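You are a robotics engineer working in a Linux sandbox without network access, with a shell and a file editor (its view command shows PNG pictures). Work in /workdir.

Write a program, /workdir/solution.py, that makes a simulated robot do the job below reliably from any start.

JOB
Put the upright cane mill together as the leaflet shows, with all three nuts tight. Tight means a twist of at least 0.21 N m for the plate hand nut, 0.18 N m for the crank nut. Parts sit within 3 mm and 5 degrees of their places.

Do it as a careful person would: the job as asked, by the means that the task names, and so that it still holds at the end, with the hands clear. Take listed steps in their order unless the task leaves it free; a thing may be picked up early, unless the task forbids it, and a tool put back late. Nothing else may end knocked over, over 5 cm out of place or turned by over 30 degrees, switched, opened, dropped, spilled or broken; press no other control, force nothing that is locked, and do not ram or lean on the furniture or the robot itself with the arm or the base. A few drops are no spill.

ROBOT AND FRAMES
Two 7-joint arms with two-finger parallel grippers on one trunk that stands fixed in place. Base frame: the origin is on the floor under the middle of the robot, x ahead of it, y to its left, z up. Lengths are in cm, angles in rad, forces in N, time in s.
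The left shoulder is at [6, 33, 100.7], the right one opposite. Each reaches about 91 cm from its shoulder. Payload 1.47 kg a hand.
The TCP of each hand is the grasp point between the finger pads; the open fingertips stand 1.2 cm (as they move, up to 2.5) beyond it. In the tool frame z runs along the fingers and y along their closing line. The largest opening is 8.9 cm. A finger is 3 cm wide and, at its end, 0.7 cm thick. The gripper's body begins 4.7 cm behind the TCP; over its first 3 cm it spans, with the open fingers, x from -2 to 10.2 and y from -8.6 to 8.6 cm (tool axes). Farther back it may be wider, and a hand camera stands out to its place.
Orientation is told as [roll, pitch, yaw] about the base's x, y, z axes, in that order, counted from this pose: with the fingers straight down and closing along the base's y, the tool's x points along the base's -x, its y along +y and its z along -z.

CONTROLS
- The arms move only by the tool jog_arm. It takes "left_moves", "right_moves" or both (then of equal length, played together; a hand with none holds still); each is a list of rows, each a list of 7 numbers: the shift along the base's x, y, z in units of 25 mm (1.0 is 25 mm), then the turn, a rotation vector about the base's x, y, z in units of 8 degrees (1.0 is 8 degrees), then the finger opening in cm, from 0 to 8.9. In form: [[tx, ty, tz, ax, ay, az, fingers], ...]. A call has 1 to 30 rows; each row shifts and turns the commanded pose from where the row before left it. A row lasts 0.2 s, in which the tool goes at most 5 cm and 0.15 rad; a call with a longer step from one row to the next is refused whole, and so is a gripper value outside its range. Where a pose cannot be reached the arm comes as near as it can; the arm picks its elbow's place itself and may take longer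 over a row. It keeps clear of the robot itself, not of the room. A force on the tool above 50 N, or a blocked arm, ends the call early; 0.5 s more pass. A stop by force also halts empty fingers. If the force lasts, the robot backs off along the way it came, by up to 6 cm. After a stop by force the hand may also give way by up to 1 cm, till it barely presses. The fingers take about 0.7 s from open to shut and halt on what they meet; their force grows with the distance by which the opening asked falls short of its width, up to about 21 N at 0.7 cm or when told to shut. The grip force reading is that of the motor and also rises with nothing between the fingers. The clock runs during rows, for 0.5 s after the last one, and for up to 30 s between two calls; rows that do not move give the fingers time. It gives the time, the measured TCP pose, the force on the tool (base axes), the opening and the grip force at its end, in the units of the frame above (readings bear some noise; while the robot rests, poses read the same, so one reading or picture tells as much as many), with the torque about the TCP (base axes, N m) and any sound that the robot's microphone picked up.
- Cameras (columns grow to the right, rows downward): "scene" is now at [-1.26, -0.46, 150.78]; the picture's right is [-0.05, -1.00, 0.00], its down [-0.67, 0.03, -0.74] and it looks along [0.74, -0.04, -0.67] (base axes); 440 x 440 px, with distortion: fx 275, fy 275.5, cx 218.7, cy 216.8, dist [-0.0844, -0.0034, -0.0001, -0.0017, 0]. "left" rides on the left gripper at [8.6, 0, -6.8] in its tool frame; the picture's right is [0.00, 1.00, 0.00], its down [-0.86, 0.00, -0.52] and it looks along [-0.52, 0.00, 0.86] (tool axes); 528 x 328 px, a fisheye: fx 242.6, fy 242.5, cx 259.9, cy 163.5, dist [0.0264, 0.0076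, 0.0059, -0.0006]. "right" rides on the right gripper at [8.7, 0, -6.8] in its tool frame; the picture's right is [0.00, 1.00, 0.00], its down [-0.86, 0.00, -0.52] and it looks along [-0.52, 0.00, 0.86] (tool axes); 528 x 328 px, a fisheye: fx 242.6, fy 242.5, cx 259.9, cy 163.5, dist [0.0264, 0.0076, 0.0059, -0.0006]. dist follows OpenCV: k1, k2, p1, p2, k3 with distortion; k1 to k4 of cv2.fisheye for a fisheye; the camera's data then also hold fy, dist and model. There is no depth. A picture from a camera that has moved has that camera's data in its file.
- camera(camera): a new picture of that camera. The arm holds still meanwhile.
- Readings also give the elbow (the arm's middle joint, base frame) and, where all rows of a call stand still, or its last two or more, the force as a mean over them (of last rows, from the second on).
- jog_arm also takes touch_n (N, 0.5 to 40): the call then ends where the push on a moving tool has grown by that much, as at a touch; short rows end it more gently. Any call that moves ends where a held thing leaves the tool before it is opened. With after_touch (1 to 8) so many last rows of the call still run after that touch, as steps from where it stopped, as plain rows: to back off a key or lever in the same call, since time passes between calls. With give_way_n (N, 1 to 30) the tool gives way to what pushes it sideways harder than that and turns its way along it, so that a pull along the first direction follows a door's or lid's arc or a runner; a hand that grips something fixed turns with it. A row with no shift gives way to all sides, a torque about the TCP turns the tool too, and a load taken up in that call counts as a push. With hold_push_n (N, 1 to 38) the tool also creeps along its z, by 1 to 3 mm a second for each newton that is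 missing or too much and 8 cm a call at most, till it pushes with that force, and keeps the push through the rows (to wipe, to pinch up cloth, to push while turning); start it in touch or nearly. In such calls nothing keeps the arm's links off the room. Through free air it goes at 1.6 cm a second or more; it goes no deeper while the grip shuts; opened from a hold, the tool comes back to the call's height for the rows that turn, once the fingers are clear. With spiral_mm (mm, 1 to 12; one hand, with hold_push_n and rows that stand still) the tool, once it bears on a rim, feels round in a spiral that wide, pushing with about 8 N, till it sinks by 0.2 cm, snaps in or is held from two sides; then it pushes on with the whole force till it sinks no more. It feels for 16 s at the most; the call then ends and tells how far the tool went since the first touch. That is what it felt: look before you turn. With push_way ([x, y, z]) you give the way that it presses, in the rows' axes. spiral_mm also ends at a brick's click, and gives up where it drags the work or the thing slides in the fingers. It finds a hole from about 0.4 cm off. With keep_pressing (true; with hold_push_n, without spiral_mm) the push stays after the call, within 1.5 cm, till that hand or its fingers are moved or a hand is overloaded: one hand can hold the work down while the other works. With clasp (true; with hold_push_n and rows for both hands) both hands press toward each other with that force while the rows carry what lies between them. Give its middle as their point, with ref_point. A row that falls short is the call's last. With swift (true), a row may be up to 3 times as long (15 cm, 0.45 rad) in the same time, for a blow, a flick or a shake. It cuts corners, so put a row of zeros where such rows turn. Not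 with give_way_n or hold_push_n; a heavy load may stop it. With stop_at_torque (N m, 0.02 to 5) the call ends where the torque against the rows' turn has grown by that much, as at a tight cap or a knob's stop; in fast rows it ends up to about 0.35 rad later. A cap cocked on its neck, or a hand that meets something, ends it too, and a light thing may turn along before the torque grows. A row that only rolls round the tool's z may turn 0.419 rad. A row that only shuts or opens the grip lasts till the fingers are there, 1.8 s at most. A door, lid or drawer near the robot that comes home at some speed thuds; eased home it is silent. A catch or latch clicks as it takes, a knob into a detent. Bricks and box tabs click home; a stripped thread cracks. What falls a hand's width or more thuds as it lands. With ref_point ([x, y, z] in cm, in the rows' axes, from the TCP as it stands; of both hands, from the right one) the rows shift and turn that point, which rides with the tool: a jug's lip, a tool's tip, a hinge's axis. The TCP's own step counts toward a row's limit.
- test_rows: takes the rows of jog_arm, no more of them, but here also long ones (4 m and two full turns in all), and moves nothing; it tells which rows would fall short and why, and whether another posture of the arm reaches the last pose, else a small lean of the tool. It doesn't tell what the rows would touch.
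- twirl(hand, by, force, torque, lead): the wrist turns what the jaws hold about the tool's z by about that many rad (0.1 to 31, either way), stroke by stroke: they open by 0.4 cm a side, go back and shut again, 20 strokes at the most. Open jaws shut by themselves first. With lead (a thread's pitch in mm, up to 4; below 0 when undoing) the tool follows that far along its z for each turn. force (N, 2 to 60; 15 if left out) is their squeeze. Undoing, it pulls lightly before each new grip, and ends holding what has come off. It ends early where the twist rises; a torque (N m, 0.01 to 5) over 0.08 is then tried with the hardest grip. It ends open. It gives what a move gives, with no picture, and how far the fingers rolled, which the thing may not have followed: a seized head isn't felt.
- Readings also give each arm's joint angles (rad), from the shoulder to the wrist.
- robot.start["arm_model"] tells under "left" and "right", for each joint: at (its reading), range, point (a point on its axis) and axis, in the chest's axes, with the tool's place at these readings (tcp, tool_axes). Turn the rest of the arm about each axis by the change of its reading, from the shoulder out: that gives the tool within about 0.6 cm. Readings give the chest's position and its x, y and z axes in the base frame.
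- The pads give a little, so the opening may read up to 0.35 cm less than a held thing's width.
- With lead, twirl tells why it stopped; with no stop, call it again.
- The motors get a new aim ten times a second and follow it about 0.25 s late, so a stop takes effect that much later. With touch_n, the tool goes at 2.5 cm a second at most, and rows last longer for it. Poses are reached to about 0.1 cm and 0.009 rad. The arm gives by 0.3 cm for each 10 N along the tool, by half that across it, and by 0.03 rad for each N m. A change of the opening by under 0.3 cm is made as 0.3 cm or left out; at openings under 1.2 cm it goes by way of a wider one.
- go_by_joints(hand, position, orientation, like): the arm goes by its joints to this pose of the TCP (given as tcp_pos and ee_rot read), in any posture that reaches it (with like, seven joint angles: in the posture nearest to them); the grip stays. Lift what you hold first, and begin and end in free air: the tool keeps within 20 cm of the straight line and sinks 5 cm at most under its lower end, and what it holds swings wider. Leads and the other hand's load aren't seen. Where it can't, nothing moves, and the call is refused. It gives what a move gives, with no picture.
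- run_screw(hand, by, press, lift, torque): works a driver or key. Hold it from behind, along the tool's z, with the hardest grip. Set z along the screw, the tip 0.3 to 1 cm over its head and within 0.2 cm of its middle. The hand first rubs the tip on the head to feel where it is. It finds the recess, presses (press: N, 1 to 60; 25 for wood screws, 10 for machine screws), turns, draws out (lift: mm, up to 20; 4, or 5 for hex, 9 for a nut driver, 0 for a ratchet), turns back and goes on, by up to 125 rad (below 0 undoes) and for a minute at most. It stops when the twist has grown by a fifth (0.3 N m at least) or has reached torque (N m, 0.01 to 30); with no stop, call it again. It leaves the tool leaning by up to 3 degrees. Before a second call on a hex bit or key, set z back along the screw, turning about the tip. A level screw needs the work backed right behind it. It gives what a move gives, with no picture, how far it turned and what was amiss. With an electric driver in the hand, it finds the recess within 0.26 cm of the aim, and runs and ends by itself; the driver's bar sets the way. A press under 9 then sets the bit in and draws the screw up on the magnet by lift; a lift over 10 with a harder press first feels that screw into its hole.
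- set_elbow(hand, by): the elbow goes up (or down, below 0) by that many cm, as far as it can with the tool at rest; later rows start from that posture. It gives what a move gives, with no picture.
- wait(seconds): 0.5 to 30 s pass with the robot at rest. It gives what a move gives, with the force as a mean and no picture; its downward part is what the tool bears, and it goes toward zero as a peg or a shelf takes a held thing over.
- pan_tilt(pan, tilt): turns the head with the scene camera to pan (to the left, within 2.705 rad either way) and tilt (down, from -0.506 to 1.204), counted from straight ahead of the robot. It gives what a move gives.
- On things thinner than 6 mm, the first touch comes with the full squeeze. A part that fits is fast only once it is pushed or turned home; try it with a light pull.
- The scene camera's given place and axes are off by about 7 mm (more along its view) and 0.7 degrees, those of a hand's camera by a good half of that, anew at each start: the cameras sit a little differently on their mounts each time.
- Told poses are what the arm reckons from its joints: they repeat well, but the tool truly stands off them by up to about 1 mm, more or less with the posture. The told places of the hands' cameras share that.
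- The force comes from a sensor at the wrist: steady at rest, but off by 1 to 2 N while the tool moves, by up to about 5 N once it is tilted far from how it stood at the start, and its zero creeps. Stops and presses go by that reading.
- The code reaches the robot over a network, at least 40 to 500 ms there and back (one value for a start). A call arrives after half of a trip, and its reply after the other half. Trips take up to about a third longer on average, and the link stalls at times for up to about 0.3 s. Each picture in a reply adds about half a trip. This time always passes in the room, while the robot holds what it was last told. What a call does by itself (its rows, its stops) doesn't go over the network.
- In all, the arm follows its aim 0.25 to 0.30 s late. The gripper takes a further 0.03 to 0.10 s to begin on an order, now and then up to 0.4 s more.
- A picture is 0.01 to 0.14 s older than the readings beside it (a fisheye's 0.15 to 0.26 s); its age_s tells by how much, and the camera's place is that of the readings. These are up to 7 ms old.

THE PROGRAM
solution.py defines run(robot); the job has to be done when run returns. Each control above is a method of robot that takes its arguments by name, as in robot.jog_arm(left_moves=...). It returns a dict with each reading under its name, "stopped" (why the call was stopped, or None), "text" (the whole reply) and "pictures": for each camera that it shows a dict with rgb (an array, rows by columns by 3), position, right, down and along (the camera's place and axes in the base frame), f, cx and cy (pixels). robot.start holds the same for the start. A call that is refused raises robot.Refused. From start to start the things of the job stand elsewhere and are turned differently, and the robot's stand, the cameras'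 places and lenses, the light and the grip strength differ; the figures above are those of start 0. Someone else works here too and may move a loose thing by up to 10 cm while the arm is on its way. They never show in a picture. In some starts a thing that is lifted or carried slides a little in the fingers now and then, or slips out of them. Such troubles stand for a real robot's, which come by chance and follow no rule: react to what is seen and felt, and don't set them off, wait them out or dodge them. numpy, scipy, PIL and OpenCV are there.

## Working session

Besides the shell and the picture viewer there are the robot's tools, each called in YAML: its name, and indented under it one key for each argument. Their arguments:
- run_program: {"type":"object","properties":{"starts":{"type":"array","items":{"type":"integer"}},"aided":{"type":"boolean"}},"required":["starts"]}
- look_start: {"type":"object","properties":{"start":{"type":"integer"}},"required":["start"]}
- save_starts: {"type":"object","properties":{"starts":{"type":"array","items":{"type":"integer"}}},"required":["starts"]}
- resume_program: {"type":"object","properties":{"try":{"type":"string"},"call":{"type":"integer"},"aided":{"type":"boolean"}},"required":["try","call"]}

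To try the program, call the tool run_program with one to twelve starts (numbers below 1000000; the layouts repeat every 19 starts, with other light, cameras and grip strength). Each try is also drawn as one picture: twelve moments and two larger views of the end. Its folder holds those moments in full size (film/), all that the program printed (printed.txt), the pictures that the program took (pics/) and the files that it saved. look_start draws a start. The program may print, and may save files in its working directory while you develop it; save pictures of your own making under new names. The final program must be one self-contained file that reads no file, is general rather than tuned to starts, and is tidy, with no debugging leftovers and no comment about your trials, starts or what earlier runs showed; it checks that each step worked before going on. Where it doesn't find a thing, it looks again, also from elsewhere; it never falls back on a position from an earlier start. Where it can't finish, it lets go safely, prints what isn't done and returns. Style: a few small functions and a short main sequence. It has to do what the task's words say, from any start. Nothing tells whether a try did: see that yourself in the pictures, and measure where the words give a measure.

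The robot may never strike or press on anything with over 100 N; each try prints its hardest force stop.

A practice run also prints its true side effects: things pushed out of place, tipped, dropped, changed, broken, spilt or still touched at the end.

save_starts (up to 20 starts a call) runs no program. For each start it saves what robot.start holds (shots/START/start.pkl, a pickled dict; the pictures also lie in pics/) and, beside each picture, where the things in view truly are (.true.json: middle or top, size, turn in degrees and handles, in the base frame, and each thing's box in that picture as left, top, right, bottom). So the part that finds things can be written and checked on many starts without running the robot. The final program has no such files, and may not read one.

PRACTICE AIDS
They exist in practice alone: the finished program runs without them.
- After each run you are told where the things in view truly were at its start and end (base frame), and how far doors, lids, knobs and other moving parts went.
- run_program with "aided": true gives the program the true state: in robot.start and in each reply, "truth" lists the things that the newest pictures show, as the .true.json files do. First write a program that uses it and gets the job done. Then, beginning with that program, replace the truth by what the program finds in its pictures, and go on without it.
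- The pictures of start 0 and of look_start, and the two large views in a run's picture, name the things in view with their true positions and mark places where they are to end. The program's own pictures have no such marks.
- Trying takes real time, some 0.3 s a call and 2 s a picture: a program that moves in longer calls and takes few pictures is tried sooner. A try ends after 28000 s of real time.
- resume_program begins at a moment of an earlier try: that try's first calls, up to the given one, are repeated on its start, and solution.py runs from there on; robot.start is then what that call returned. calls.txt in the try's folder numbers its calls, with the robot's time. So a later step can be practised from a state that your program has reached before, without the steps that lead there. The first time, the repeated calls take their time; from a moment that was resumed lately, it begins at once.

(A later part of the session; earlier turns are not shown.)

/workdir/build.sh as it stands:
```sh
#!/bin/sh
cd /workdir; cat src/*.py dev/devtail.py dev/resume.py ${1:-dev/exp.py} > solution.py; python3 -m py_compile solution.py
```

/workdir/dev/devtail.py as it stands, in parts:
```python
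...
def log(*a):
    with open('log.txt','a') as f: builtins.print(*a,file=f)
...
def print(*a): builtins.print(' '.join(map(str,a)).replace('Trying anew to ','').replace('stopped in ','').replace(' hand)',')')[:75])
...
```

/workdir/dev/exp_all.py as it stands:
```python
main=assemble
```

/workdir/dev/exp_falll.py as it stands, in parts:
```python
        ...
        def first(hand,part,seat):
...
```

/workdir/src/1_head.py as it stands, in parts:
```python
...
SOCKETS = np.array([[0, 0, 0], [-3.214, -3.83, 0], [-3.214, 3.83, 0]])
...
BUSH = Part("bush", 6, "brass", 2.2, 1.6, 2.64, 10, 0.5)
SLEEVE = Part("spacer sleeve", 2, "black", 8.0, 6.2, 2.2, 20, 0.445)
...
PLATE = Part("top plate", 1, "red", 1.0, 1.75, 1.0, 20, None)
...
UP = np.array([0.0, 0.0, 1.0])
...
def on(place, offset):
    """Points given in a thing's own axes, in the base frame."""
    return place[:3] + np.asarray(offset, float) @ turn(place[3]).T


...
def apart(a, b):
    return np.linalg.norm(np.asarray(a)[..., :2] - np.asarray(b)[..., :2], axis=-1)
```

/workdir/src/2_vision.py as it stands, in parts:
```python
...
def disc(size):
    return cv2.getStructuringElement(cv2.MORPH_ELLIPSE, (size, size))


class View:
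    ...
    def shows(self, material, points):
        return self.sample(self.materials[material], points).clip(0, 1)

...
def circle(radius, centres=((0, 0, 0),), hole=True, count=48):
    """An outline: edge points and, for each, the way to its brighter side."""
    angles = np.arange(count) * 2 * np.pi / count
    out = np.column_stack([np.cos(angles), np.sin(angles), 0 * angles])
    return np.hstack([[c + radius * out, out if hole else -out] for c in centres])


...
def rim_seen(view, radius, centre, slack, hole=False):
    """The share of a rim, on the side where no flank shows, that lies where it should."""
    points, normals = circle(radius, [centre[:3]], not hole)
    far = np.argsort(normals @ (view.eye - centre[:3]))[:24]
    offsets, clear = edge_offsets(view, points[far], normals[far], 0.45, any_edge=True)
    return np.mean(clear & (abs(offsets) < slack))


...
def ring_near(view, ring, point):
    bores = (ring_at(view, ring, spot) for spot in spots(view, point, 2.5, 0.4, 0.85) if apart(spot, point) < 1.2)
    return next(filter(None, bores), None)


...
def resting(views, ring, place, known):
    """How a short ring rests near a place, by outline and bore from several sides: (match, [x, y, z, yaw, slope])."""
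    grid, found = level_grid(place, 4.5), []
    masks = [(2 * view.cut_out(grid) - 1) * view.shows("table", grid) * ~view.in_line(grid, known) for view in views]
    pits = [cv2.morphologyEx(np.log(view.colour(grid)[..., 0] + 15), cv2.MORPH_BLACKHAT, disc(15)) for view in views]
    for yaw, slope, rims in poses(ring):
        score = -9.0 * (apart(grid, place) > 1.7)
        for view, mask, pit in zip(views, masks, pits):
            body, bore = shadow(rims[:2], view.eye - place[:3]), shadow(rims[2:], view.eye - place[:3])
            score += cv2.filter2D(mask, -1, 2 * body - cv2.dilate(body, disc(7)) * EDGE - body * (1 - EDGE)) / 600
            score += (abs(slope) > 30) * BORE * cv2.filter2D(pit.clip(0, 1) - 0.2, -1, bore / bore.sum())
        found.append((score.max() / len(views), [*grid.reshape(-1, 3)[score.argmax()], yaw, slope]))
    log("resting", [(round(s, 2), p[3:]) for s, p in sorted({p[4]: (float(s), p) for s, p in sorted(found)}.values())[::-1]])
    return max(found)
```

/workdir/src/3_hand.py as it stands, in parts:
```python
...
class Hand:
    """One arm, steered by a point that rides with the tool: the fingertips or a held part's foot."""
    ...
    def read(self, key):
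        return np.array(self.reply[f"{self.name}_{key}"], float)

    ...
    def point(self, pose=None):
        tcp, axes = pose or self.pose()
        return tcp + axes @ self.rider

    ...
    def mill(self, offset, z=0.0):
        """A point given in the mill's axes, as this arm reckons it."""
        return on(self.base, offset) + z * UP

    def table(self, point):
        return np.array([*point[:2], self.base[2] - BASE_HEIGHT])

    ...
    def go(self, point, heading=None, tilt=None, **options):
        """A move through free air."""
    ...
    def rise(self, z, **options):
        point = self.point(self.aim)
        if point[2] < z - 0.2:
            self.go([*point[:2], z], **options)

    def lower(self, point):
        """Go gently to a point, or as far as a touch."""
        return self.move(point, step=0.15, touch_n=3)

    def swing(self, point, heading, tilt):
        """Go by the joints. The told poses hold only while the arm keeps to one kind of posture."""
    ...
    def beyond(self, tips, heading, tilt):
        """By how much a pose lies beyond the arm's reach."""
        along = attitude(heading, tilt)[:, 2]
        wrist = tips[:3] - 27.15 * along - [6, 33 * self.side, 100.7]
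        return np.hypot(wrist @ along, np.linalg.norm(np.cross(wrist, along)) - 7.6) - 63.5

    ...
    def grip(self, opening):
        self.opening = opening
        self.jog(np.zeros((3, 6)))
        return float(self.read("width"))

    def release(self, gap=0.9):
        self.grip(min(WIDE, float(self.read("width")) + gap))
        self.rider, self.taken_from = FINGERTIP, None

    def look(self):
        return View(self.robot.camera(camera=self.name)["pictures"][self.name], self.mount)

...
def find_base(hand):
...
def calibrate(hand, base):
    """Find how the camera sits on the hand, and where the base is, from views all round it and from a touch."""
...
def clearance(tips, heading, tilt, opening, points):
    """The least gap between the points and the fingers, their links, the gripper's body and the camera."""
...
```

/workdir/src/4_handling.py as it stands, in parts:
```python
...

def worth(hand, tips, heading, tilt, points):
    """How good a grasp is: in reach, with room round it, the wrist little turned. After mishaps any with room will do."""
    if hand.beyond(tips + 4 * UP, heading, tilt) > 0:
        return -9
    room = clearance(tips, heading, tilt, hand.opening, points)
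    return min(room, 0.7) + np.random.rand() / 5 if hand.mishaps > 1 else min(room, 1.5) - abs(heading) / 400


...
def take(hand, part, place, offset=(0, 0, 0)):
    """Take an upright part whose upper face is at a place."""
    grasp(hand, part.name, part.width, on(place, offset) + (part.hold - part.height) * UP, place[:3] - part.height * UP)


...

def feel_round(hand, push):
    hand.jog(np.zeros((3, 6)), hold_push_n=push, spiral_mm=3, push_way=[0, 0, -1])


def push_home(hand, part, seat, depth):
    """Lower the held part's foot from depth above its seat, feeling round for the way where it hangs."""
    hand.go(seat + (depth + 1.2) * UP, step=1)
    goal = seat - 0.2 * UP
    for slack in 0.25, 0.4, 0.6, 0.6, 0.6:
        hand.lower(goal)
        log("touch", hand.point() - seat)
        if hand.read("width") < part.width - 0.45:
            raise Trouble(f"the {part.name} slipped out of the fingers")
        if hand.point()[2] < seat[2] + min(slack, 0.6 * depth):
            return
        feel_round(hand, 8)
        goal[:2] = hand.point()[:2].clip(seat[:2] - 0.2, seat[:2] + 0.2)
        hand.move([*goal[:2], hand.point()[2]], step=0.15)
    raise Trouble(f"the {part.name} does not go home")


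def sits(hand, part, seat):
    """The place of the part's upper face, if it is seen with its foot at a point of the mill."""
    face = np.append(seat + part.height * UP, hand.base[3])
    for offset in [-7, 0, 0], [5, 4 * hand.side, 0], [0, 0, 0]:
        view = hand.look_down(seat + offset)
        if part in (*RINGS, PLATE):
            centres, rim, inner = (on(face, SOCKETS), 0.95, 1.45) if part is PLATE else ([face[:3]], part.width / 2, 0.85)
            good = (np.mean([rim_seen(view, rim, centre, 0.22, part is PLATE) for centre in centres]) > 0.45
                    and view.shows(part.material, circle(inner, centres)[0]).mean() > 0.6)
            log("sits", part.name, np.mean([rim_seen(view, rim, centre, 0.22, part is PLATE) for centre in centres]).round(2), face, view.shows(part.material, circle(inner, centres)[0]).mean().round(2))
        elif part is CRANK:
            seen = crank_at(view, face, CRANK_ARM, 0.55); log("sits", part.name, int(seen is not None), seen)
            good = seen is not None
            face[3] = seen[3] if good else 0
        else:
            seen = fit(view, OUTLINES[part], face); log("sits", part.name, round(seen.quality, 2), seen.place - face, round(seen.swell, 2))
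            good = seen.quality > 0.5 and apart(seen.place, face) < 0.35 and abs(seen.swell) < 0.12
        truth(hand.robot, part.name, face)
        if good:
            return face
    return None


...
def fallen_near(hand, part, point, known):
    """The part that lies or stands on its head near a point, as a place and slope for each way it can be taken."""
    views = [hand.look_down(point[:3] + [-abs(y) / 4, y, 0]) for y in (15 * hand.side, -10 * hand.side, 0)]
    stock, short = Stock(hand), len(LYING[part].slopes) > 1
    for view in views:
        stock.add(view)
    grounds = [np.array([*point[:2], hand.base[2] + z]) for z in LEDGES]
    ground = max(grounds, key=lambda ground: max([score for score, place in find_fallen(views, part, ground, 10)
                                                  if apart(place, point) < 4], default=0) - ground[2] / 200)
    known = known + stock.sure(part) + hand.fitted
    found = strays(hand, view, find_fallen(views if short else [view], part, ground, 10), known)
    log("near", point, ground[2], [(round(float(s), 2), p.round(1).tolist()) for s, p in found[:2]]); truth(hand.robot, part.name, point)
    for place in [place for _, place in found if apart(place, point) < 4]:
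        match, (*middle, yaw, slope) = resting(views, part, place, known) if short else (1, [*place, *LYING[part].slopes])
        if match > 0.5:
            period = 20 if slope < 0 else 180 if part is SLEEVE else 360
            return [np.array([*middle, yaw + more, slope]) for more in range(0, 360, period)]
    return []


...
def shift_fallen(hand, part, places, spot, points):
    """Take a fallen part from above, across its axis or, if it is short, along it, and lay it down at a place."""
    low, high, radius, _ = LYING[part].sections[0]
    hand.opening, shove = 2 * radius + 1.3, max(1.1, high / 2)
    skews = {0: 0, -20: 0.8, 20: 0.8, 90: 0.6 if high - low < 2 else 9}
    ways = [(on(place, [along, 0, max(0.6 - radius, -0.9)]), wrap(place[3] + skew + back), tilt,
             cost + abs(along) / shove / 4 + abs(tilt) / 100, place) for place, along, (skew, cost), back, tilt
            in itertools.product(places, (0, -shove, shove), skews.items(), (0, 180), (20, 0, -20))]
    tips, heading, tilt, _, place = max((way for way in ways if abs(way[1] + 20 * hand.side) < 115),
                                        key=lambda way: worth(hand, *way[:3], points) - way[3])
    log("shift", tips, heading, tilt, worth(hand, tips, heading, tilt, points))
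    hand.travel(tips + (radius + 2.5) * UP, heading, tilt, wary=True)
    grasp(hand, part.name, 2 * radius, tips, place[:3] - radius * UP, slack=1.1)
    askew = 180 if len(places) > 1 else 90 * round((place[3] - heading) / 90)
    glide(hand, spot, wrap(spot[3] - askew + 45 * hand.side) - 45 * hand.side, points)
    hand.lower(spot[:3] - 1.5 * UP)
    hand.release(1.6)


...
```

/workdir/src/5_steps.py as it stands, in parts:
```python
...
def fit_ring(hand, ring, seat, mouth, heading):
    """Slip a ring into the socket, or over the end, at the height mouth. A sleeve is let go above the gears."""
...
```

```bash
cd /workdir && sed -n 68,84p runs/034_start59/log.txt | cut -c1-330; echo; grep -n -m1 -A14 "held bush" runs/034_start20/log.txt | cut -c1-330
```

```text
  #64 jog r t110.9 [53.79 -29.7 78.1] [0.0 0.176 -2.618] F[-0.2 0.1 0.2] T[-0.01 -0.05 -0.01] w2.6 g24.7 
grasp bush [ 54.19 -29.45  74.04] 30.0 [-0.25  0.    4.08]
  #65 jog r t112.9 [53.82 -29.66 81.66] [0.0 0.176 -2.618] F[0.0 0.2 -0.5] T[-0.04 0.0 0.0] w2.6 g24.6 
  #66 jog r t114.3 [57.16 -29.71 81.6] [0.0 0.175 -2.618] F[-0.1 0.1 -0.5] T[-0.03 -0.01 -0.01] w2.6 g25.3 
  #67 jog r t117.1 [57.01 -2.81 81.6] [0.0 0.18 -3.14] F[-0.2 0.1 0.0] T[-0.02 0.0 -0.01] w2.6 g25.0 
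  #68 jog r t118.3 [57.11 -2.91 83.53] [-0.001 0.178 -3.14] F[0.0 0.3 -0.2] T[-0.06 0.01 -0.01] w2.6 g24.6 
  #69 jog r t120.5 [70.05 -2.93 83.47] [-0.001 0.178 -3.14] F[0.0 -0.1 0.0] T[0.01 0.02 0.02] w2.6 g25.0 
  #70 camera right
held bush [70.53 -2.93 81.61] [0.03 0.12] 0.0 0.02 1.0
TRUTH brass bush [70.7, -3.0, 80.5] -109.0 1 [79.4, 81.6]
  #71 jog r t121.8 [70.12 -2.91 82.69] [-0.001 0.178 -3.14] F[-0.2 0.1 -0.4] T[-0.03 -0.03 0.0] w2.6 g24.7 
  #72 jog r t125.0 [70.2 -2.87 81.51] [-0.003 0.175 -3.141] F[0.0 -0.1 1.0] T[-0.02 0.02 -0.01] w2.6 g24.8 {'touch_n': 3} stopped in row 13 (right hand): the force on the tool changed by as much as was asked; the commanded pose now lies on the row's line, as far along as the tool got
touch [0.09 0.02 1.21]
  #73 jog r t138.2 [69.53 -3.05 80.68] [-0.021 0.185 -3.127] F[0.4 -0.1 0.4] T[0.01 0.02 0.0] w2.56 g24.6 {'hold_push_n': 8, 'spiral_mm': 3} the right tool went since the first touch: [-0.68, -0.21, -0.78] stopped in row 3 (right hand): it sank and bears again, or is held from two sides; the commanded pose is now the measured on
  #74 jog r t139.9 [69.57 -2.96 80.75] [0.004 0.166 -3.14] F[-7.0 -1.9 2.9] T[-0.09 0.16 -0.04] w2.56 g25.2 
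  #75 jog r t141.2 [69.57 -2.96 80.75] [0.004 0.166 -3.14] F[-0.2 -0.2 0.1] T[-0.02 -0.01 0.0] w2.56 g24.8 {'touch_n': 3} stopped in row 4 (right hand): the force on the tool changed by as much as was asked; the commanded pose now lies on the row's line, as far along as the tool got
touch [-0.58 -0.1   0.45]

76:held bush [70.62 -2.95 81.66] [-0.04 -0.01] 0.0 0.04 0.9
77-TRUTH brass bush [70.8, -2.9, 80.6] -71.0 0 [79.5, 81.7]
78-  #71 jog r t120.5 [70.17 -2.96 82.56] [0.0 0.173 -3.141] F[0.0 0.0 -0.5] T[0.01 0.01 0.0] w2.56 g28.3 
79-  #72 jog r t123.7 [70.26 -2.95 81.44] [0.0 0.175 -3.141] F[0.2 0.2 0.3] T[-0.03 -0.01 0.0] w2.56 g27.6 {'touch_n': 3} stopped in row 13 (right hand): the force on the tool changed by as much as was asked; the commanded pose now lies on the row's line, as far along as the tool got
80-touch [0.07 0.03 1.2 ]
81-  #73 jog r t132.5 [69.64 -2.92 80.75] [0.003 0.176 3.135] F[1.1 0.1 0.7] T[-0.01 -0.03 0.0] w2.56 g27.4 {'hold_push_n': 8, 'spiral_mm': 3} the right tool went since the first touch: [-0.64, -0.01, -0.66] stopped in row 3 (right hand): it sank and bears again, or is held from two sides; the commanded pose is now the measured 
82-  #74 jog r t134.1 [69.67 -2.95 80.77] [-0.002 0.167 -3.14] F[-7.1 -2.1 2.9] T[-0.04 0.16 -0.02] w2.56 g27.6 
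83-  #75 jog r t135.4 [69.67 -2.95 80.76] [-0.002 0.169 -3.14] F[-0.2 -0.3 0.1] T[0.03 0.0 0.01] w2.56 g28.1 {'touch_n': 3} stopped in row 4 (right hand): the force on the tool changed by as much as was asked; the commanded pose now lies on the row's line, as far along as the tool got
84-touch [-0.54  0.04  0.52]
85-  #76 jog r t143.1 [69.45 -3.16 80.6] [-0.014 0.192 3.134] F[-0.8 -0.3 0.2] T[0.04 0.0 0.0] w2.56 g28.3 {'hold_push_n': 8, 'spiral_mm': 3} the right tool went since the first touch: [-0.22, -0.21, -0.16] stopped in row 3 (right hand): it sank and bears again, or is held from two sides; the commanded pose is now the measured o
86-  #77 jog r t144.9 [70.02 -3.06 80.91] [-0.007 0.176 -3.138] F[-3.3 -0.3 3.4] T[-0.04 0.1 -0.03] w2.56 g27.9 
87-  #78 jog r t146.4 [70.01 -3.08 80.9] [-0.007 0.174 -3.138] F[-0.2 0.1 0.2] T[-0.03 0.06 -0.01] w2.56 g27.8 {'touch_n': 3} stopped in row 5 (right hand): the force on the tool changed by as much as was asked; the commanded pose now lies on the row's line, as far along as the tool got
88-touch [-0.18 -0.07  0.66]
89-  #79 jog r t159.3 [69.38 -3.25 80.49] [-0.052 0.222 3.125] F[0.3 0.4 0.9] T[-0.02 0.05 -0.01] w2.56 g27.9 {'hold_push_n': 8, 'spiral_mm': 3} the right tool went since the first touch: [-0.65, -0.19, -0.41] stopped in row 3 (right hand): it sank and bears again, or is held from two sides; the commanded pose is now the measure
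90-  #80 jog r t160.9 [69.64 -3.0 80.64] [-0.005 0.22 3.136] F[-3.4 -0.3 2.8] T[0.03 0.04 0.02] w2.56 g27.8 
```

```bash
cd /workdir && python3 - <<'E'
import re
p='src/2_vision.py';s=open(p).read()
s=s.replace("cv2.filter2D(mask, -1, 2 * body - cv2.dilate(body, disc(7)) * EDGE - body * (1 - EDGE)) / 600","cv2.filter2D(mask, -1, body - 0.7 * (cv2.dilate(body, disc(7)) - body)) / 600")
s=s.replace("(abs(slope) > 30) * BORE * cv2","(abs(slope) > 30) * 0.4 * cv2")
open(p,'w').write(s)
p='src/4_handling.py';s=open(p).read()
s=s.replace("if match > 0.5:","if match > 0.7:")
open(p,'w').write(s)
E
cat > dev/exp_cock.py <<'E'

def tilt_now(hand,seat):
    hand.rise(seat[2]+6);hand.look()
    t=hand.robot.truth;t=t['things'] if isinstance(t,dict) else t
    b=[x for x in t if 'bush' in x['name'] and apart(x['centre'],seat)<2.5]
    return (b[0]['tilt'],b[0]['centre']) if b else (99,None)
def stir(hand,face,dx):
    hand.grip(0)
    hand.go(face+[dx,0,2.5])
    hand.lower(face+[dx,0,-0.3]);log('stir touch',hand.point()-face)
    feel_round(hand,8);log('stirred',hand.point()-face)
def main(robot):
    rng=np.random.default_rng(int(robot.start['pictures']['scene']['f']*10))
    left,right=Hand(robot,'left',[]),Hand(robot,'right',[])
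    for hand in right,left: hand.swing([52,42*hand.side,100],0,31)
    calibrate(right,find_base(right));hand=right
    seat=hand.mill(SOCKETS[rng.integers(3)]-1.2*UP);spot=hand.table(hand.mill([-14,-3,0]))
    fit_ring(hand,BUSH,seat,0,0);hand.release()
    ways=list(itertools.product((1.6,1.3),(3,8),(0.22,-0.28)));rng.shuffle(ways)
    for hold,push,off in ways*2:
        try:
            tilt,_=tilt_now(hand,seat);res=[]
            for dx in (1.0,1.5,0.0):
                if 5<tilt<60: stir(hand,seat+2.2*UP,dx);tilt,_=tilt_now(hand,seat);res.append(tilt)
            if res: log('RES stir',res)
            if tilt>5: return
            hand.opening=3.8;hand.go(seat+4*UP,0,10);take(hand,BUSH,np.append(seat+2.2*UP,0))
            hand.rise(seat[2]+3.5,step=0.8);hand.go(spot+6*UP);hand.go(spot+0.8*UP);hand.lower(spot-0.3*UP);hand.release()
            hand.go(spot+4.2*UP);seen=ring_near(hand.look(),BUSH,spot+2.2*UP)
            hand.go(seen.place[:3]+UP);take(hand,BUSH._replace(hold=hold),seen.place)
            aim=seat+[off,0,0]
            hand.rise(seat[2]+3.2,step=0.8);hand.go(aim+3.2*UP);hand.go(aim+2.4*UP,step=1)
            hand.lower(aim-0.2*UP);first=hand.point()-seat
            hand.look();t=robot.truth;t=t['things'] if isinstance(t,dict) else t
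            c=[x['centre'] for x in t if 'bush' in x['name'] and apart(x['centre'],seat)<2.5][0]
            S=np.array([[70.64,-3],[67.426,-6.83],[67.426,.83]]);err=min((np.array(c[:2])-s for s in S),key=np.linalg.norm)
            if first[2]>0.6: feel_round(hand,push)
            after=hand.point()-seat;why=hand.reply['stopped']
            hand.lower([*hand.point()[:2],seat[2]-0.2]);z=hand.point()[2]-seat[2]
            hand.release()
            log('RES',hold,push,'err',err,first,after,round(z,2),tilt_now(hand,seat)[0],str(why)[30:60])
        except Trouble as t: log('RES trouble',t);return
E
./build.sh dev/exp_cock.py; python3 drops.py runs/03[34]_* 2>&1 | tail -30 | cut -c1-150
```

```text
29 #256 roller [70.9 dt6.3 from 70.19 20.48 85.85 | prev 56.75 20.46 88.98 | at 56.91 2.25 88.98 []
29 #625 bush [ 63.66 dt3.7 from 63.22 -25.73 77.92 | prev 63.24 -25.71 81.47 | at 57.34 -25.7 81.47 []
40 #149 bush [ 62.41 dt7.2 from 62.08 -25.79 78.26 | prev 57.31 -25.76 81.71 | at 57.18 0.91 81.8 []
40 #528 plate hand n dt3.5 from 70.21 -30.3 77.44 | prev 70.18 -30.3 80.91 | at 60.68 -30.32 80.91 []
41 #384 bush [ 54.95 dt10.3 from 54.66 -22.43 78.01 | prev 57.39 -2.93 84.51 | at 57.4 -2.97 97.24 []
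50 #359 spacer sleev dt11.6 from 60.75 -44.36 82.58 | prev 56.8 -11.13 98.59 | at 66.22 -11.05 98.59 []
55 #270 spacer sleev dt3.5 from 57.15 -39.01 82.56 | prev 57.16 -39.0 86.09 | at 56.67 -39.03 86.09 []
55 #521 bush [ 60.48 dt10.5 from 60.05 -33.95 78.11 | prev 57.51 0.36 93.59 | at 65.6 0.35 93.66 []
55 #630 bush [55.68  dt2.0 from 55.69 0.4 77.18 | prev 55.69 0.4 77.18 | at 55.68 0.4 81.46 []
55 #1011 bush [55.48  dt1.8 from 54.68 0.89 77.02 | prev 54.68 0.89 77.02 | at 54.61 0.94 80.07 []
55 #1082 bush [55.98  dt5.2 from 56.0 0.6 77.14 | prev 55.98 0.57 85.72 | at 55.81 0.7 85.73 []
55 #1135 bush [59.04  dt4.8 from 57.94 5.28 77.0 | prev 57.96 5.22 83.58 | at 57.27 3.93 83.51 []
57 #302 spacer sleev dt7.0 from 65.11 -46.59 82.57 | prev 56.72 -46.62 86.04 | at 56.85 -11.3 86.03 []
57 #485 plate hand n dt5.3 from 66.65 -25.05 77.31 | prev 56.77 -25.02 80.79 | at 56.76 -17.01 80.72 []
58 #152 cane guide [ dt4.1 from 70.39 14.15 82.61 | prev 70.4 14.17 86.54 | at 57.0 14.14 86.48 []
58 #386 spacer sleev dt11.5 from 51.62 -37.02 82.56 | prev 56.88 4.58 98.57 | at 66.97 4.49 98.42 []
58 #553 top plate [6 dt9.1 from 58.36 25.11 78.19 | prev 54.06 -2.26 81.67 | at 54.13 -2.13 97.53 []
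58 #636 bush [ 52.81 dt2.4 from 52.42 -30.83 78.12 | prev 52.42 -30.83 78.12 | at 52.34 -30.81 81.7 []
59 #67 bush [ 54.24 dt6.2 from 53.91 -29.67 78.02 | prev 57.23 -29.68 81.52 | at 57.13 -2.86 81.55 []
23 #873 crank nut [  dt2.3 from 67.18 -19.99 77.12 | prev 67.18 -19.99 77.12 | at 67.21 -20.04 82.54 []
26 #87 crank nut [5 dt3.9 from 54.45 -6.23 77.07 | prev 54.48 -6.22 80.55 | at 55.6 1.05 80.52 []
37 #117 bush [ 74.72 dt7.9 from 74.31 -23.61 78.09 | prev 57.16 -23.59 81.62 | at 57.11 0.78 81.63 []
55 #822 crank nut [  dt7.0 from 69.7 -34.2 77.4 | prev 56.6 -34.18 80.96 | at 57.24 -9.4 80.95 []
59 #134 bush [ 62.4  dt2.0 from 62.09 -25.6 78.05 | prev 62.09 -25.6 78.05 | at 62.11 -25.61 81.65 []
59 #206 bush [55.87  dt1.9 from 55.31 1.2 77.01 | prev 55.31 1.2 77.01 | at 55.32 1.19 79.05 []
```

run_program:
  starts: [20,46,47,54]
  aided: true

```text
start 20: the program ran to its end; ended at 171 s after 103 calls; force stops 0; side effects: cm bush5 is still touched; picture: runs/035_start20/film.png
truly, at the start (base frame, cm): brass bush middle [56.3, -24.1, 75.1], turned -80.0 degrees; brass bush middle [61.2, -16.3, 75.1], turned -75.0 degrees; brass bush middle [52.8, -30.8, 75.1], turned -99.0 degrees; brass bush middle [64.0, -24.2, 75.1], turned -85.0 degrees; brass bush middle [57.8, -29.3, 75.1], turned -103.0 degrees; brass bush middle [65.2, -37.6, 75.1], turned -70.0 degrees; driving roller middle [71.0, 37.5, 81.7], turned -90.0 degrees; side roller middle [71.0, 29.0, 79.9], turned -90.0 degrees; side roller middle [71.0, 20.5, 79.9], turned -90.0 degrees; cane guide middle [71.1, 14.2, 78.6], turned -90.0 degrees; spacer sleeve middle [52.1, -37.6, 78.0], turned -87.0 degrees; spacer sleeve middle [53.8, -41.9, 78.0], turned -124.0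 degrees; mill top plate middle [60.1, 24.0, 75.5], turned -94.0 degrees; mill crank middle [79.9, -26.6, 76.7], turned -98.0 degrees; plate hand nut middle [70.0, -23.6, 74.9], turned -89.0 degrees; plate hand nut middle [72.4, -31.1, 74.9], turned -67.0 degrees
truly, at the end (base frame, cm): brass bush middle [56.3, -24.1, 75.1], turned -80.0 degrees; brass bush middle [61.2, -16.3, 75.1], turned -75.0 degrees; brass bush middle [52.8, -30.8, 75.1], turned -99.0 degrees; brass bush middle [64.0, -24.2, 75.1], turned -85.0 degrees; brass bush middle [57.8, -29.3, 75.1], turned -103.0 degrees; brass bush middle [67.5, -6.6, 78.0], turned -44.0 degrees; driving roller middle [71.0, 37.5, 81.7], turned -90.0 degrees; side roller middle [71.0, 29.0, 79.9], turned -90.0 degrees; side roller middle [71.0, 20.5, 79.9], turned -90.0 degrees; cane guide middle [71.1, 14.2, 78.6], turned -90.0 degrees; spacer sleeve middle [52.1, -37.6, 78.0], turned -87.0 degrees; spacer sleeve middle [53.8, -41.9, 78.0], turned -124.0 degrees; mill top plate middle [60.1, 24.0, 75.5], turned -94.0 degrees; mill crank middle [79.9, -26.6, 76.7], turned -98.0 degrees; plate hand nut middle [70.0, -23.6, 74.9], turned -89.0 degrees; plate hand nut middle [72.4, -31.1, 74.9], turned -67.0 degrees
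DONE

start 46: the program ran to its end; ended at 934 s after 474 calls; force stops 0; side effects: none; picture: runs/035_start46/film.png
truly, at the start (base frame, cm): brass bush middle [54.6, -16.4, 75.1], turned -106.0 degrees; brass bush middle [53.3, -26.9, 75.1], turned -58.0 degrees; brass bush middle [52.7, -35.0, 75.1], turned -82.0 degrees; brass bush middle [64.3, -21.7, 75.1], turned -85.0 degrees; brass bush middle [65.7, -28.6, 75.1], turned -91.0 degrees; brass bush middle [58.1, -36.6, 75.1], turned -60.0 degrees; driving roller middle [71.0, 37.5, 81.7], turned -90.0 degrees; side roller middle [71.0, 29.0, 79.9], turned -90.0 degrees; side roller middle [71.0, 20.5, 79.9], turned -90.0 degrees; cane guide middle [71.1, 14.2, 78.6], turned -90.0 degrees; spacer sleeve middle [63.9, -37.5, 78.0], turned -92.0 degrees; spacer sleeve middle [64.8, -46.1, 78.0], turned -102.0 degrees; mill top plate middle [61.0, 25.1, 75.5], turned -80.0 degrees; mill crank middle [76.6, -27.5, 76.7], turned -82.0 degrees; plate hand nut middle [70.4, -19.6, 74.9], turned -108.0 degrees; plate hand nut middle [59.1, -27.3, 74.9], turned -56.0 degrees
truly, at the end (base frame, cm): brass bush middle [54.6, -16.4, 75.1], turned -106.0 degrees; brass bush middle [70.6, -3.0, 77.3], turned -72.0 degrees; brass bush middle [52.7, -35.0, 75.1], turned -82.0 degrees; brass bush middle [64.3, -21.7, 75.1], turned -85.0 degrees; brass bush middle [65.7, -28.6, 75.1], turned -91.0 degrees; brass bush middle [58.1, -36.6, 75.1], turned -60.0 degrees; driving roller middle [71.0, 37.5, 81.7], turned -90.0 degrees; side roller middle [71.0, 29.0, 79.9], turned -90.0 degrees; side roller middle [71.0, 20.5, 79.9], turned -90.0 degrees; cane guide middle [71.1, 14.2, 78.6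], turned -90.0 degrees; spacer sleeve middle [63.9, -37.5, 78.0], turned -92.0 degrees; spacer sleeve middle [64.8, -46.1, 78.0], turned -102.0 degrees; mill top plate middle [61.0, 25.1, 75.5], turned -80.0 degrees; mill crank middle [76.6, -27.5, 76.7], turned -82.0 degrees; plate hand nut middle [70.4, -19.6, 74.9], turned -108.0 degrees; plate hand nut middle [59.1, -27.3, 74.9], turned -56.0 degrees
DONE

start 47: the program ran to its end; ended at 126 s after 67 calls; force stops 0; side effects: none; picture: runs/035_start47/film.png
truly, at the start (base frame, cm): brass bush middle [56.4, -13.5, 75.1], turned -115.0 degrees; brass bush middle [54.1, -21.0, 75.1], turned -113.0 degrees; brass bush middle [53.4, -28.7, 75.1], turned -84.0 degrees; brass bush middle [64.8, -23.3, 75.1], turned -99.0 degrees; brass bush middle [62.6, -29.3, 75.1], turned -89.0 degrees; brass bush middle [56.7, -34.1, 75.1], turned -96.0 degrees; driving roller middle [71.0, 37.5, 81.7], turned -90.0 degrees; side roller middle [71.0, 29.0, 79.9], turned -90.0 degrees; side roller middle [71.0, 20.5, 79.9], turned -90.0 degrees; cane guide middle [71.1, 14.2, 78.6], turned -90.0 degrees; spacer sleeve middle [68.1, -44.5, 78.0], turned -127.0 degrees; spacer sleeve middle [63.7, -35.7, 78.0], turned -84.0 degrees; mill top plate middle [56.1, 19.6, 75.5], turned -91.0 degrees; mill crank middle [76.7, -26.6, 76.7], turned -92.0 degrees; plate hand nut middle [62.3, -17.5, 74.9], turned -121.0 degrees; plate hand nut middle [71.8, -20.0, 74.9], turned -120.0 degrees
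truly, at the end (base frame, cm): brass bush middle [56.4, -13.5, 75.1], turned -115.0 degrees; brass bush middle [61.5, -6.8, 75.3], turned -90.0 degrees; brass bush middle [53.4, -28.7, 75.1], turned -84.0 degrees; brass bush middle [64.8, -23.3, 75.1], turned -99.0 degrees; brass bush middle [62.6, -29.3, 75.1], turned -89.0 degrees; brass bush middle [56.7, -34.1, 75.1], turned -96.0 degrees; driving roller middle [71.0, 37.5, 81.7], turned -90.0 degrees; side roller middle [71.0, 29.0, 79.9], turned -90.0 degrees; side roller middle [71.0, 20.5, 79.9], turned -90.0 degrees; cane guide middle [71.1, 14.2, 78.6], turned -90.0 degrees; spacer sleeve middle [68.1, -44.5, 78.0], turned -127.0 degrees; spacer sleeve middle [63.7, -35.7, 78.0], turned -84.0 degrees; mill top plate middle [56.1, 19.6, 75.5], turned -91.0 degrees; mill crank middle [76.7, -26.6, 76.7], turned -92.0 degrees; plate hand nut middle [62.3, -17.5, 74.9], turned -121.0 degrees; plate hand nut middle [71.8, -20.0, 74.9], turned -120.0 degrees
DONE

start 54: the program ran to its end; ended at 141 s after 76 calls; force stops 0; side effects: cm bush3 is still touched; picture: runs/035_start54/film.png
truly, at the start (base frame, cm): brass bush middle [61.7, -16.2, 75.1], turned -63.0 degrees; brass bush middle [57.6, -28.4, 75.1], turned -69.0 degrees; brass bush middle [54.9, -35.5, 75.1], turned -96.0 degrees; brass bush middle [53.5, -21.1, 75.1], turned -117.0 degrees; brass bush middle [63.4, -23.9, 75.1], turned -109.0 degrees; brass bush middle [64.4, -30.8, 75.1], turned -109.0 degrees; driving roller middle [71.0, 37.5, 81.7], turned -90.0 degrees; side roller middle [71.0, 29.0, 79.9], turned -90.0 degrees; side roller middle [71.0, 20.5, 79.9], turned -90.0 degrees; cane guide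 middle [71.1, 14.2, 78.6], turned -90.0 degrees; spacer sleeve middle [69.1, -38.2, 78.0], turned -124.0 degrees; spacer sleeve middle [72.8, -45.3, 78.0], turned -119.0 degrees; mill top plate middle [58.2, 26.8, 75.5], turned -70.0 degrees; mill crank middle [85.5, -25.3, 76.7], turned -104.0 degrees; plate hand nut middle [71.8, -20.7, 74.9], turned -57.0 degrees; plate hand nut middle [76.1, -30.7, 74.9], turned -91.0 degrees
truly, at the end (base frame, cm): brass bush middle [61.7, -16.2, 75.1], turned -63.0 degrees; brass bush middle [57.6, -28.4, 75.1], turned -69.0 degrees; brass bush middle [54.9, -35.5, 75.1], turned -96.0 degrees; brass bush middle [70.6, -3.3, 78.0], turned -74.0 degrees; brass bush middle [63.4, -23.9, 75.1], turned -109.0 degrees; brass bush middle [64.4, -30.8, 75.1], turned -109.0 degrees; driving roller middle [71.0, 37.5, 81.7], turned -90.0 degrees; side roller middle [71.0, 29.0, 79.9], turned -90.0 degrees; side roller middle [71.0, 20.5, 79.9], turned -90.0 degrees; cane guide middle [71.1, 14.2, 78.6], turned -90.0 degrees; spacer sleeve middle [69.1, -38.2, 78.0], turned -124.0 degrees; spacer sleeve middle [72.8, -45.3, 78.0], turned -119.0 degrees; mill top plate middle [58.2, 26.8, 75.5], turned -70.0 degrees; mill crank middle [85.5, -25.3, 76.7], turned -104.0 degrees; plate hand nut middle [71.8, -20.7, 74.9], turned -57.0 degrees; plate hand nut middle [76.1, -30.7, 74.9], turned -91.0 degrees
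DONE
```

```bash
cd /workdir; grep -hE "^(RES|stir)" runs/035_start46/log.txt | sort | cut -c1-170; for s in 20 54; do echo == $s; grep -n -A60 "held bush" runs/035_start$s/log.txt | grep -E "touch \[|spiral|stir|RES|TRUTH|held" | sed -e 's/; the commanded.*//' -e 's/ T\[[^]]*\]//'| cut -c1-260; done
```

```text
RES 1.3 3 err [-0.04  0.  ] [-0.21 -0.03  0.76] [-0.3   0.08  0.35] 0.36 0 
RES 1.3 3 err [-0.14  0.  ] [-0.26 -0.03  0.76] [-0.15 -0.06  0.38] 0.42 0 
RES 1.3 3 err [0.36 0.  ] [0.27 0.03 1.22] [-0.17  0.08  0.36] 0.37 0  it sank and bears again, or i
RES 1.3 3 err [0.46 0.  ] [ 0.3  -0.02  1.23] [-0.19 -0.08  0.38] 0.39 0  it sank and bears again, or i
RES 1.3 8 err [-0.04  0.  ] [-0.2  -0.06  0.35] [-0.2  -0.06  0.35] 0.34 0 : the force on the tool change
RES 1.3 8 err [-0.04 -0.1 ] [-0.19 -0.1   0.79] [-0.37  0.07  0.33] 0.33 0 
RES 1.3 8 err [0.36 0.1 ] [0.25 0.08 1.19] [-0.33  0.08  0.46] 0.46 12  it sank and bears again, or i
RES 1.3 8 err [0.46 0.1 ] [0.29 0.05 1.19] [0.58 0.19 1.14] 1.15 32 
RES 1.6 3 err [-0.04  0.  ] [-0.19  0.02  0.1 ] [-0.19  0.02  0.1 ] 0.1 0 : the force on the tool change
RES 1.6 3 err [-0.14  0.  ] [-0.2   0.03  0.  ] [-0.2   0.03  0.  ] 0.0 0 
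RES 1.6 3 err [0.36 0.  ] [ 0.28 -0.    1.21] [-0.14 -0.07  0.05] 0.06 0  it sank and bears again, or i
RES 1.6 3 err [0.46 0.  ] [ 0.29 -0.03  1.19] [-0.17  0.02  0.01] 0.03 0  it sank and bears again, or i
RES 1.6 8 err [-0.04 -0.1 ] [-0.2  -0.08  0.62] [-0.15 -0.07  0.04] 0.05 0 
RES 1.6 8 err [-0.04 -0.1 ] [-0.23 -0.06  0.54] [-0.23 -0.06  0.54] 0.05 0 : the force on the tool change
RES 1.6 8 err [0.36 0.  ] [ 0.26 -0.02  1.19] [ 0.31 -0.08  0.94] 0.92 31 
RES 1.6 8 err [0.46 0.  ] [ 0.27 -0.04  1.19] [ 0.33 -0.08  0.89] 0.84 27 
RES stir [0]
RES stir [0]
RES stir [0]
RES stir [0]
RES stir [26, 0]
stir touch [0.92 0.16 1.43]
stir touch [0.94 0.06 1.34]
stir touch [1.06 0.02 0.36]
stir touch [1.07 0.02 1.42]
stir touch [1.14 0.03 1.46]
stir touch [1.49 0.06 1.43]
stirred [ 1.04 -0.05  0.36]
stirred [1.01 0.36 0.37]
stirred [1.11 0.46 1.32]
stirred [1.28 0.28 0.34]
stirred [1.34 0.41 0.35]
stirred [1.5  0.18 0.37]
== 20
48:held bush [67.46 -6.87 81.6 ] [-0.    0.17] 0.0 0.05 0.85
49-TRUTH brass bush [67.5, -6.9, 80.5] -71.0 2 [79.4, 81.7]
52-touch [-0.03 -0.01  1.07]
53-  #47 jog r t80.4 [66.87 -6.86 80.2] [-0.004 0.19 3.132] F[0.4 -0.2 0.8] w2.56 g27.7 {'hold_push_n': 8, 'spiral_mm': 3} the right tool went since the first touch: [-0.09, -0.05, -1.14] stopped in row 3 (right hand): it sank and bears again, or is held from 
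56-touch [-0.03 -0.01 -0.03]
80-  #71 jog r t118.3 [66.89 -6.78 80.18] [0.0 0.173 3.142] F[0.6 -0.3 0.9] w2.56 g27.6 {'hold_push_n': 3, 'spiral_mm': 3} the right tool went since the first touch: [0.13, 0.02, -0.91] stopped in row 3 (right hand): it sank and bears again, or is held from tw
85-RES 1.3 3 err [-0.13  0.03] [-0.16  0.02  1.1 ] [-0.08  0.04  0.23] 0.23 0  it sank and bears again, or i
107-  #95 jog r t162.6 [66.98 -7.82 81.25] [-0.011 0.191 3.14] F[1.9 1.5 10.2] w2.56 g28.2 {'hold_push_n': 8, 'spiral_mm': 3} the right tool went since the first touch: [-0.3, -1.06, -0.12]
== 54
48:held bush [70.49 -2.96 81.62] [ 0.01 -0.05] 0.0 0.03 1.0
49-TRUTH brass bush [70.6, -3.0, 80.5] -117.0 0 [79.4, 81.6]
52-touch [-0.02  0.    0.03]
76-  #68 jog r t131.4 [70.29 -3.72 81.4] [0.0 0.188 3.135] F[0.9 -1.4 8.4] w2.56 g27.8 {'hold_push_n': 8, 'spiral_mm': 3} the right tool went since the first touch: [-0.16, -0.85, -0.1]
81-RES 1.6 8 err [0.26 0.1 ] [0.25 0.07 1.19] [ 0.24 -0.76  1.11] 1.05 0 
86-RES trouble the bush is not between the fingers
```

```bash
cd /workdir; cat > dev/st4.py <<'E'
import glob,re,sys,numpy as np,collections
np.set_printoptions(precision=2,suppress=True,linewidth=200)
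arr=lambda s:np.array(s.replace(',',' ').split(),float)
N=collections.defaultdict(list);F=collections.defaultdict(list)
for d in sorted(sum([glob.glob(f'runs/{p}_*') for p in sys.argv[1:]],[])):
    T=open(d+'/log.txt').read()
    for blk in T.split('STEP ')[1:]:
        m=re.search(r'held ([a-z ]+) \[(.*?)\]',blk)
        if not m: continue
        name=m[1]+(' top' if m[1]=='bush' and arr(m[2])[2]>84 else '')
        rest=blk[m.end():]
        t=[arr(x) for x in re.findall(r'\ntouch \[(.*?)\]',rest)]
        f=re.search(r'F\[(.*?)\]',rest)
        if t: N[name].append((len(t),max(np.hypot(*x[:2]) for x in t),d[5:]));F[name].append(arr(f[1])[2])
for k in N:
    print(k,collections.Counter(n for n,_,_ in N[k]),'Fz',np.min(F[k]),np.max(F[k]),[(n,round(float(e),2),d) for n,e,d in N[k] if e>0.35 or n>2])
E
python3 dev/st4.py 027 033 034
```

```text
bush Counter({2: 48, 1: 39, 3: 2, 4: 1}) Fz -1.2 0.2 [(2, 0.73, '027_start29'), (2, 0.63, '027_start29'), (2, 0.36, '027_start46'), (4, 0.54, '034_start20'), (3, 0.43, '034_start20'), (3, 0.65, '034_start59')]
cane guide Counter({2: 27, 1: 4}) Fz -0.7 1.2 []
roller Counter({1: 73, 2: 12, 3: 3, 4: 1}) Fz -3.7 -0.5 [(4, 0.33, '027_start29'), (3, 0.3, '034_start20'), (3, 0.24, '034_start55'), (3, 0.26, '034_start59')]
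spacer sleeve Counter({1: 39, 2: 15}) Fz -1.0 0.9 []
top plate Counter({2: 16, 1: 7, 3: 2, 4: 1}) Fz -4.1 -1.5 [(4, 0.16, '027_start29'), (3, 0.08, '033_start37'), (3, 0.13, '033_start40')]
bush top Counter({1: 52, 2: 24, 3: 3}) Fz -1.6 0.7 [(2, 0.41, '027_start29'), (3, 0.2, '027_start29'), (3, 0.21, '033_start29'), (3, 0.27, '033_start29')]
plate hand nut Counter({2: 23, 1: 22}) Fz -1.0 0.8 [(2, 0.36, '027_start29'), (2, 0.4, '027_start46')]
crank nut Counter({1: 16, 2: 1}) Fz -1.4 0.6 []
```

```bash
cd /workdir && python3 - <<'E'
p='src/4_handling.py';s=open(p).read()
def rep(a,b):
    global s
    assert s.count(a)==1,a
    s=s.replace(a,b)
rep('''def worth(hand, tips, heading, tilt, points):
    """How good a grasp is: in reach, with room round it, the wrist little turned. After mishaps any with room will do."""
    if hand.beyond(tips + 4 * UP, heading, tilt) > 0:
        return -9
    room = clearance(tips, heading, tilt, hand.opening, points)
    return min(room, 0.7) + np.random.rand() / 5 if hand.mishaps > 1 else min(room, 1.5) - abs(heading) / 400
''','''def worth(hand, tips, heading, tilt, points, ample=1.5):
    """How good a grasp is: in reach, with room round it, the wrist little turned. After mishaps the choice varies."""
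    if hand.beyond(tips + 4 * UP, heading, tilt) > 0:
        return -9
    room = clearance(tips, heading, tilt, hand.opening, points)
    return min(room, 0.7) + np.random.rand() / 5 if hand.mishaps > 1 else min(room, ample) - abs(heading) / 400
''')
rep('''    """Lower the held part's foot from depth above its seat, feeling round for the way where it hangs."""
    hand.go(seat + (depth + 1.2) * UP, step=1)
    goal = seat - 0.2 * UP
    for slack in 0.25, 0.4, 0.6, 0.6, 0.6:
''','''    """Lower the held part's foot from depth above its seat. Where it hangs, feel round: lightly first, lest it tip."""
    hand.go(seat + (depth + 1.2) * UP, step=1)
    goal = seat - 0.2 * UP
    for slack, push in (0.25, 3), (0.3, 3), (0.4, 8), (0.6, 8), (0.6, 8), (0.6, 8):
''')
rep('''        feel_round(hand, 8)
        goal[:2]''','''        feel_round(hand, push)
        goal[:2]''')
rep('''            centres, rim, inner = (on(face, SOCKETS), 0.95, 1.45) if part is PLATE else ([face[:3]], part.width / 2, 0.85)
            good = (np.mean([rim_seen(view, rim, centre, 0.22, part is PLATE) for centre in centres]) > 0.45
                    and view.shows(part.material, circle(inner, centres)[0]).mean() > 0.6)
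            log("sits", part.name, np.mean([rim_seen(view, rim, centre, 0.22, part is PLATE) for centre in centres]).round(2), face, view.shows(part.material, circle(inner, centres)[0]).mean().round(2))
''','''            holes, rim, inner = (on(face, SOCKETS), 0.95, 1.45) if part is PLATE else ([face[:3]], part.width / 2, 0.85)
            share = np.mean([rim_seen(view, rim, hole, 0.22, part is PLATE) for hole in holes])
            good = (share > (0.45 if part in (SLEEVE, PLATE) else 0.65)
                    and view.shows(part.material, circle(inner, holes)[0]).mean() > 0.6)
            log("sits", part.name, share.round(2), face, view.shows(part.material, circle(inner, holes)[0]).mean().round(2))
''')
rep("cost + abs(along) / shove / 4 + abs(tilt) / 100","cost + abs(along) / high / 4 + abs(tilt) / 100")
rep("key=lambda way: worth(hand, *way[:3], points) - way[3])","key=lambda way: worth(hand, *way[:3], points, 0.7) - way[3])")
open(p,'w').write(s)
E
grep -h -A1 "^sits" runs/03[34]_*/log.txt | grep "^sits" | awk '{n=$2; for(i=3;i<=NF;i++){ if ($i ~ /^[0-9.]+$/) {v=$i;break} else n=n" "$i}; printf "%s %.1f\n", n, v}' | sort | uniq -c | awk '{printf "%s; ", $0}' | sed 's/  */ /g'; ./build.sh dev/exp_all.py
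```

```text
 87 bush 0.0; 9 bush 0.1; 4 bush 0.2; 2 bush 0.3; 3 bush 0.4; 2 bush 0.5; 4 bush 0.8; 8 bush 0.9; 92 bush 1.0; 2 cane guide 0.2; 1 cane guide 0.3; 19 cane guide 1.0; 154 crank 0.0; 77 crank 1.0; 1 crank nut 0.0; 1 crank nut 0.2; 2 crank nut 0.7; 1 crank nut 0.8; 20 crank nut 1.0; 1 plate hand nut 0.2; 4 plate hand nut 0.3; 1 plate hand nut 0.5; 7 plate hand nut 0.7; 5 plate hand nut 0.8; 7 plate hand nut 0.9; 41 plate hand nut 1.0; 25 roller 0.1; 35 roller 0.2; 17 roller 0.3; 4 roller 0.4; 29 roller 0.9; 22 roller 1.0; 1 spacer sleeve 0.0; 1 spacer sleeve 0.1; 3 spacer sleeve 0.3; 5 spacer sleeve 0.4; 3 spacer sleeve 0.5; 2 spacer sleeve 0.6; 8 spacer sleeve 0.7; 15 spacer sleeve 0.8; 8 spacer sleeve 0.9; 3 top plate 0.2; 2 top plate 0.3; 2 top plate 0.4; 2 top plate 0.5; 7 top plate 0.6; 3 top plate 0.7; 5 top plate 0.8; 
```

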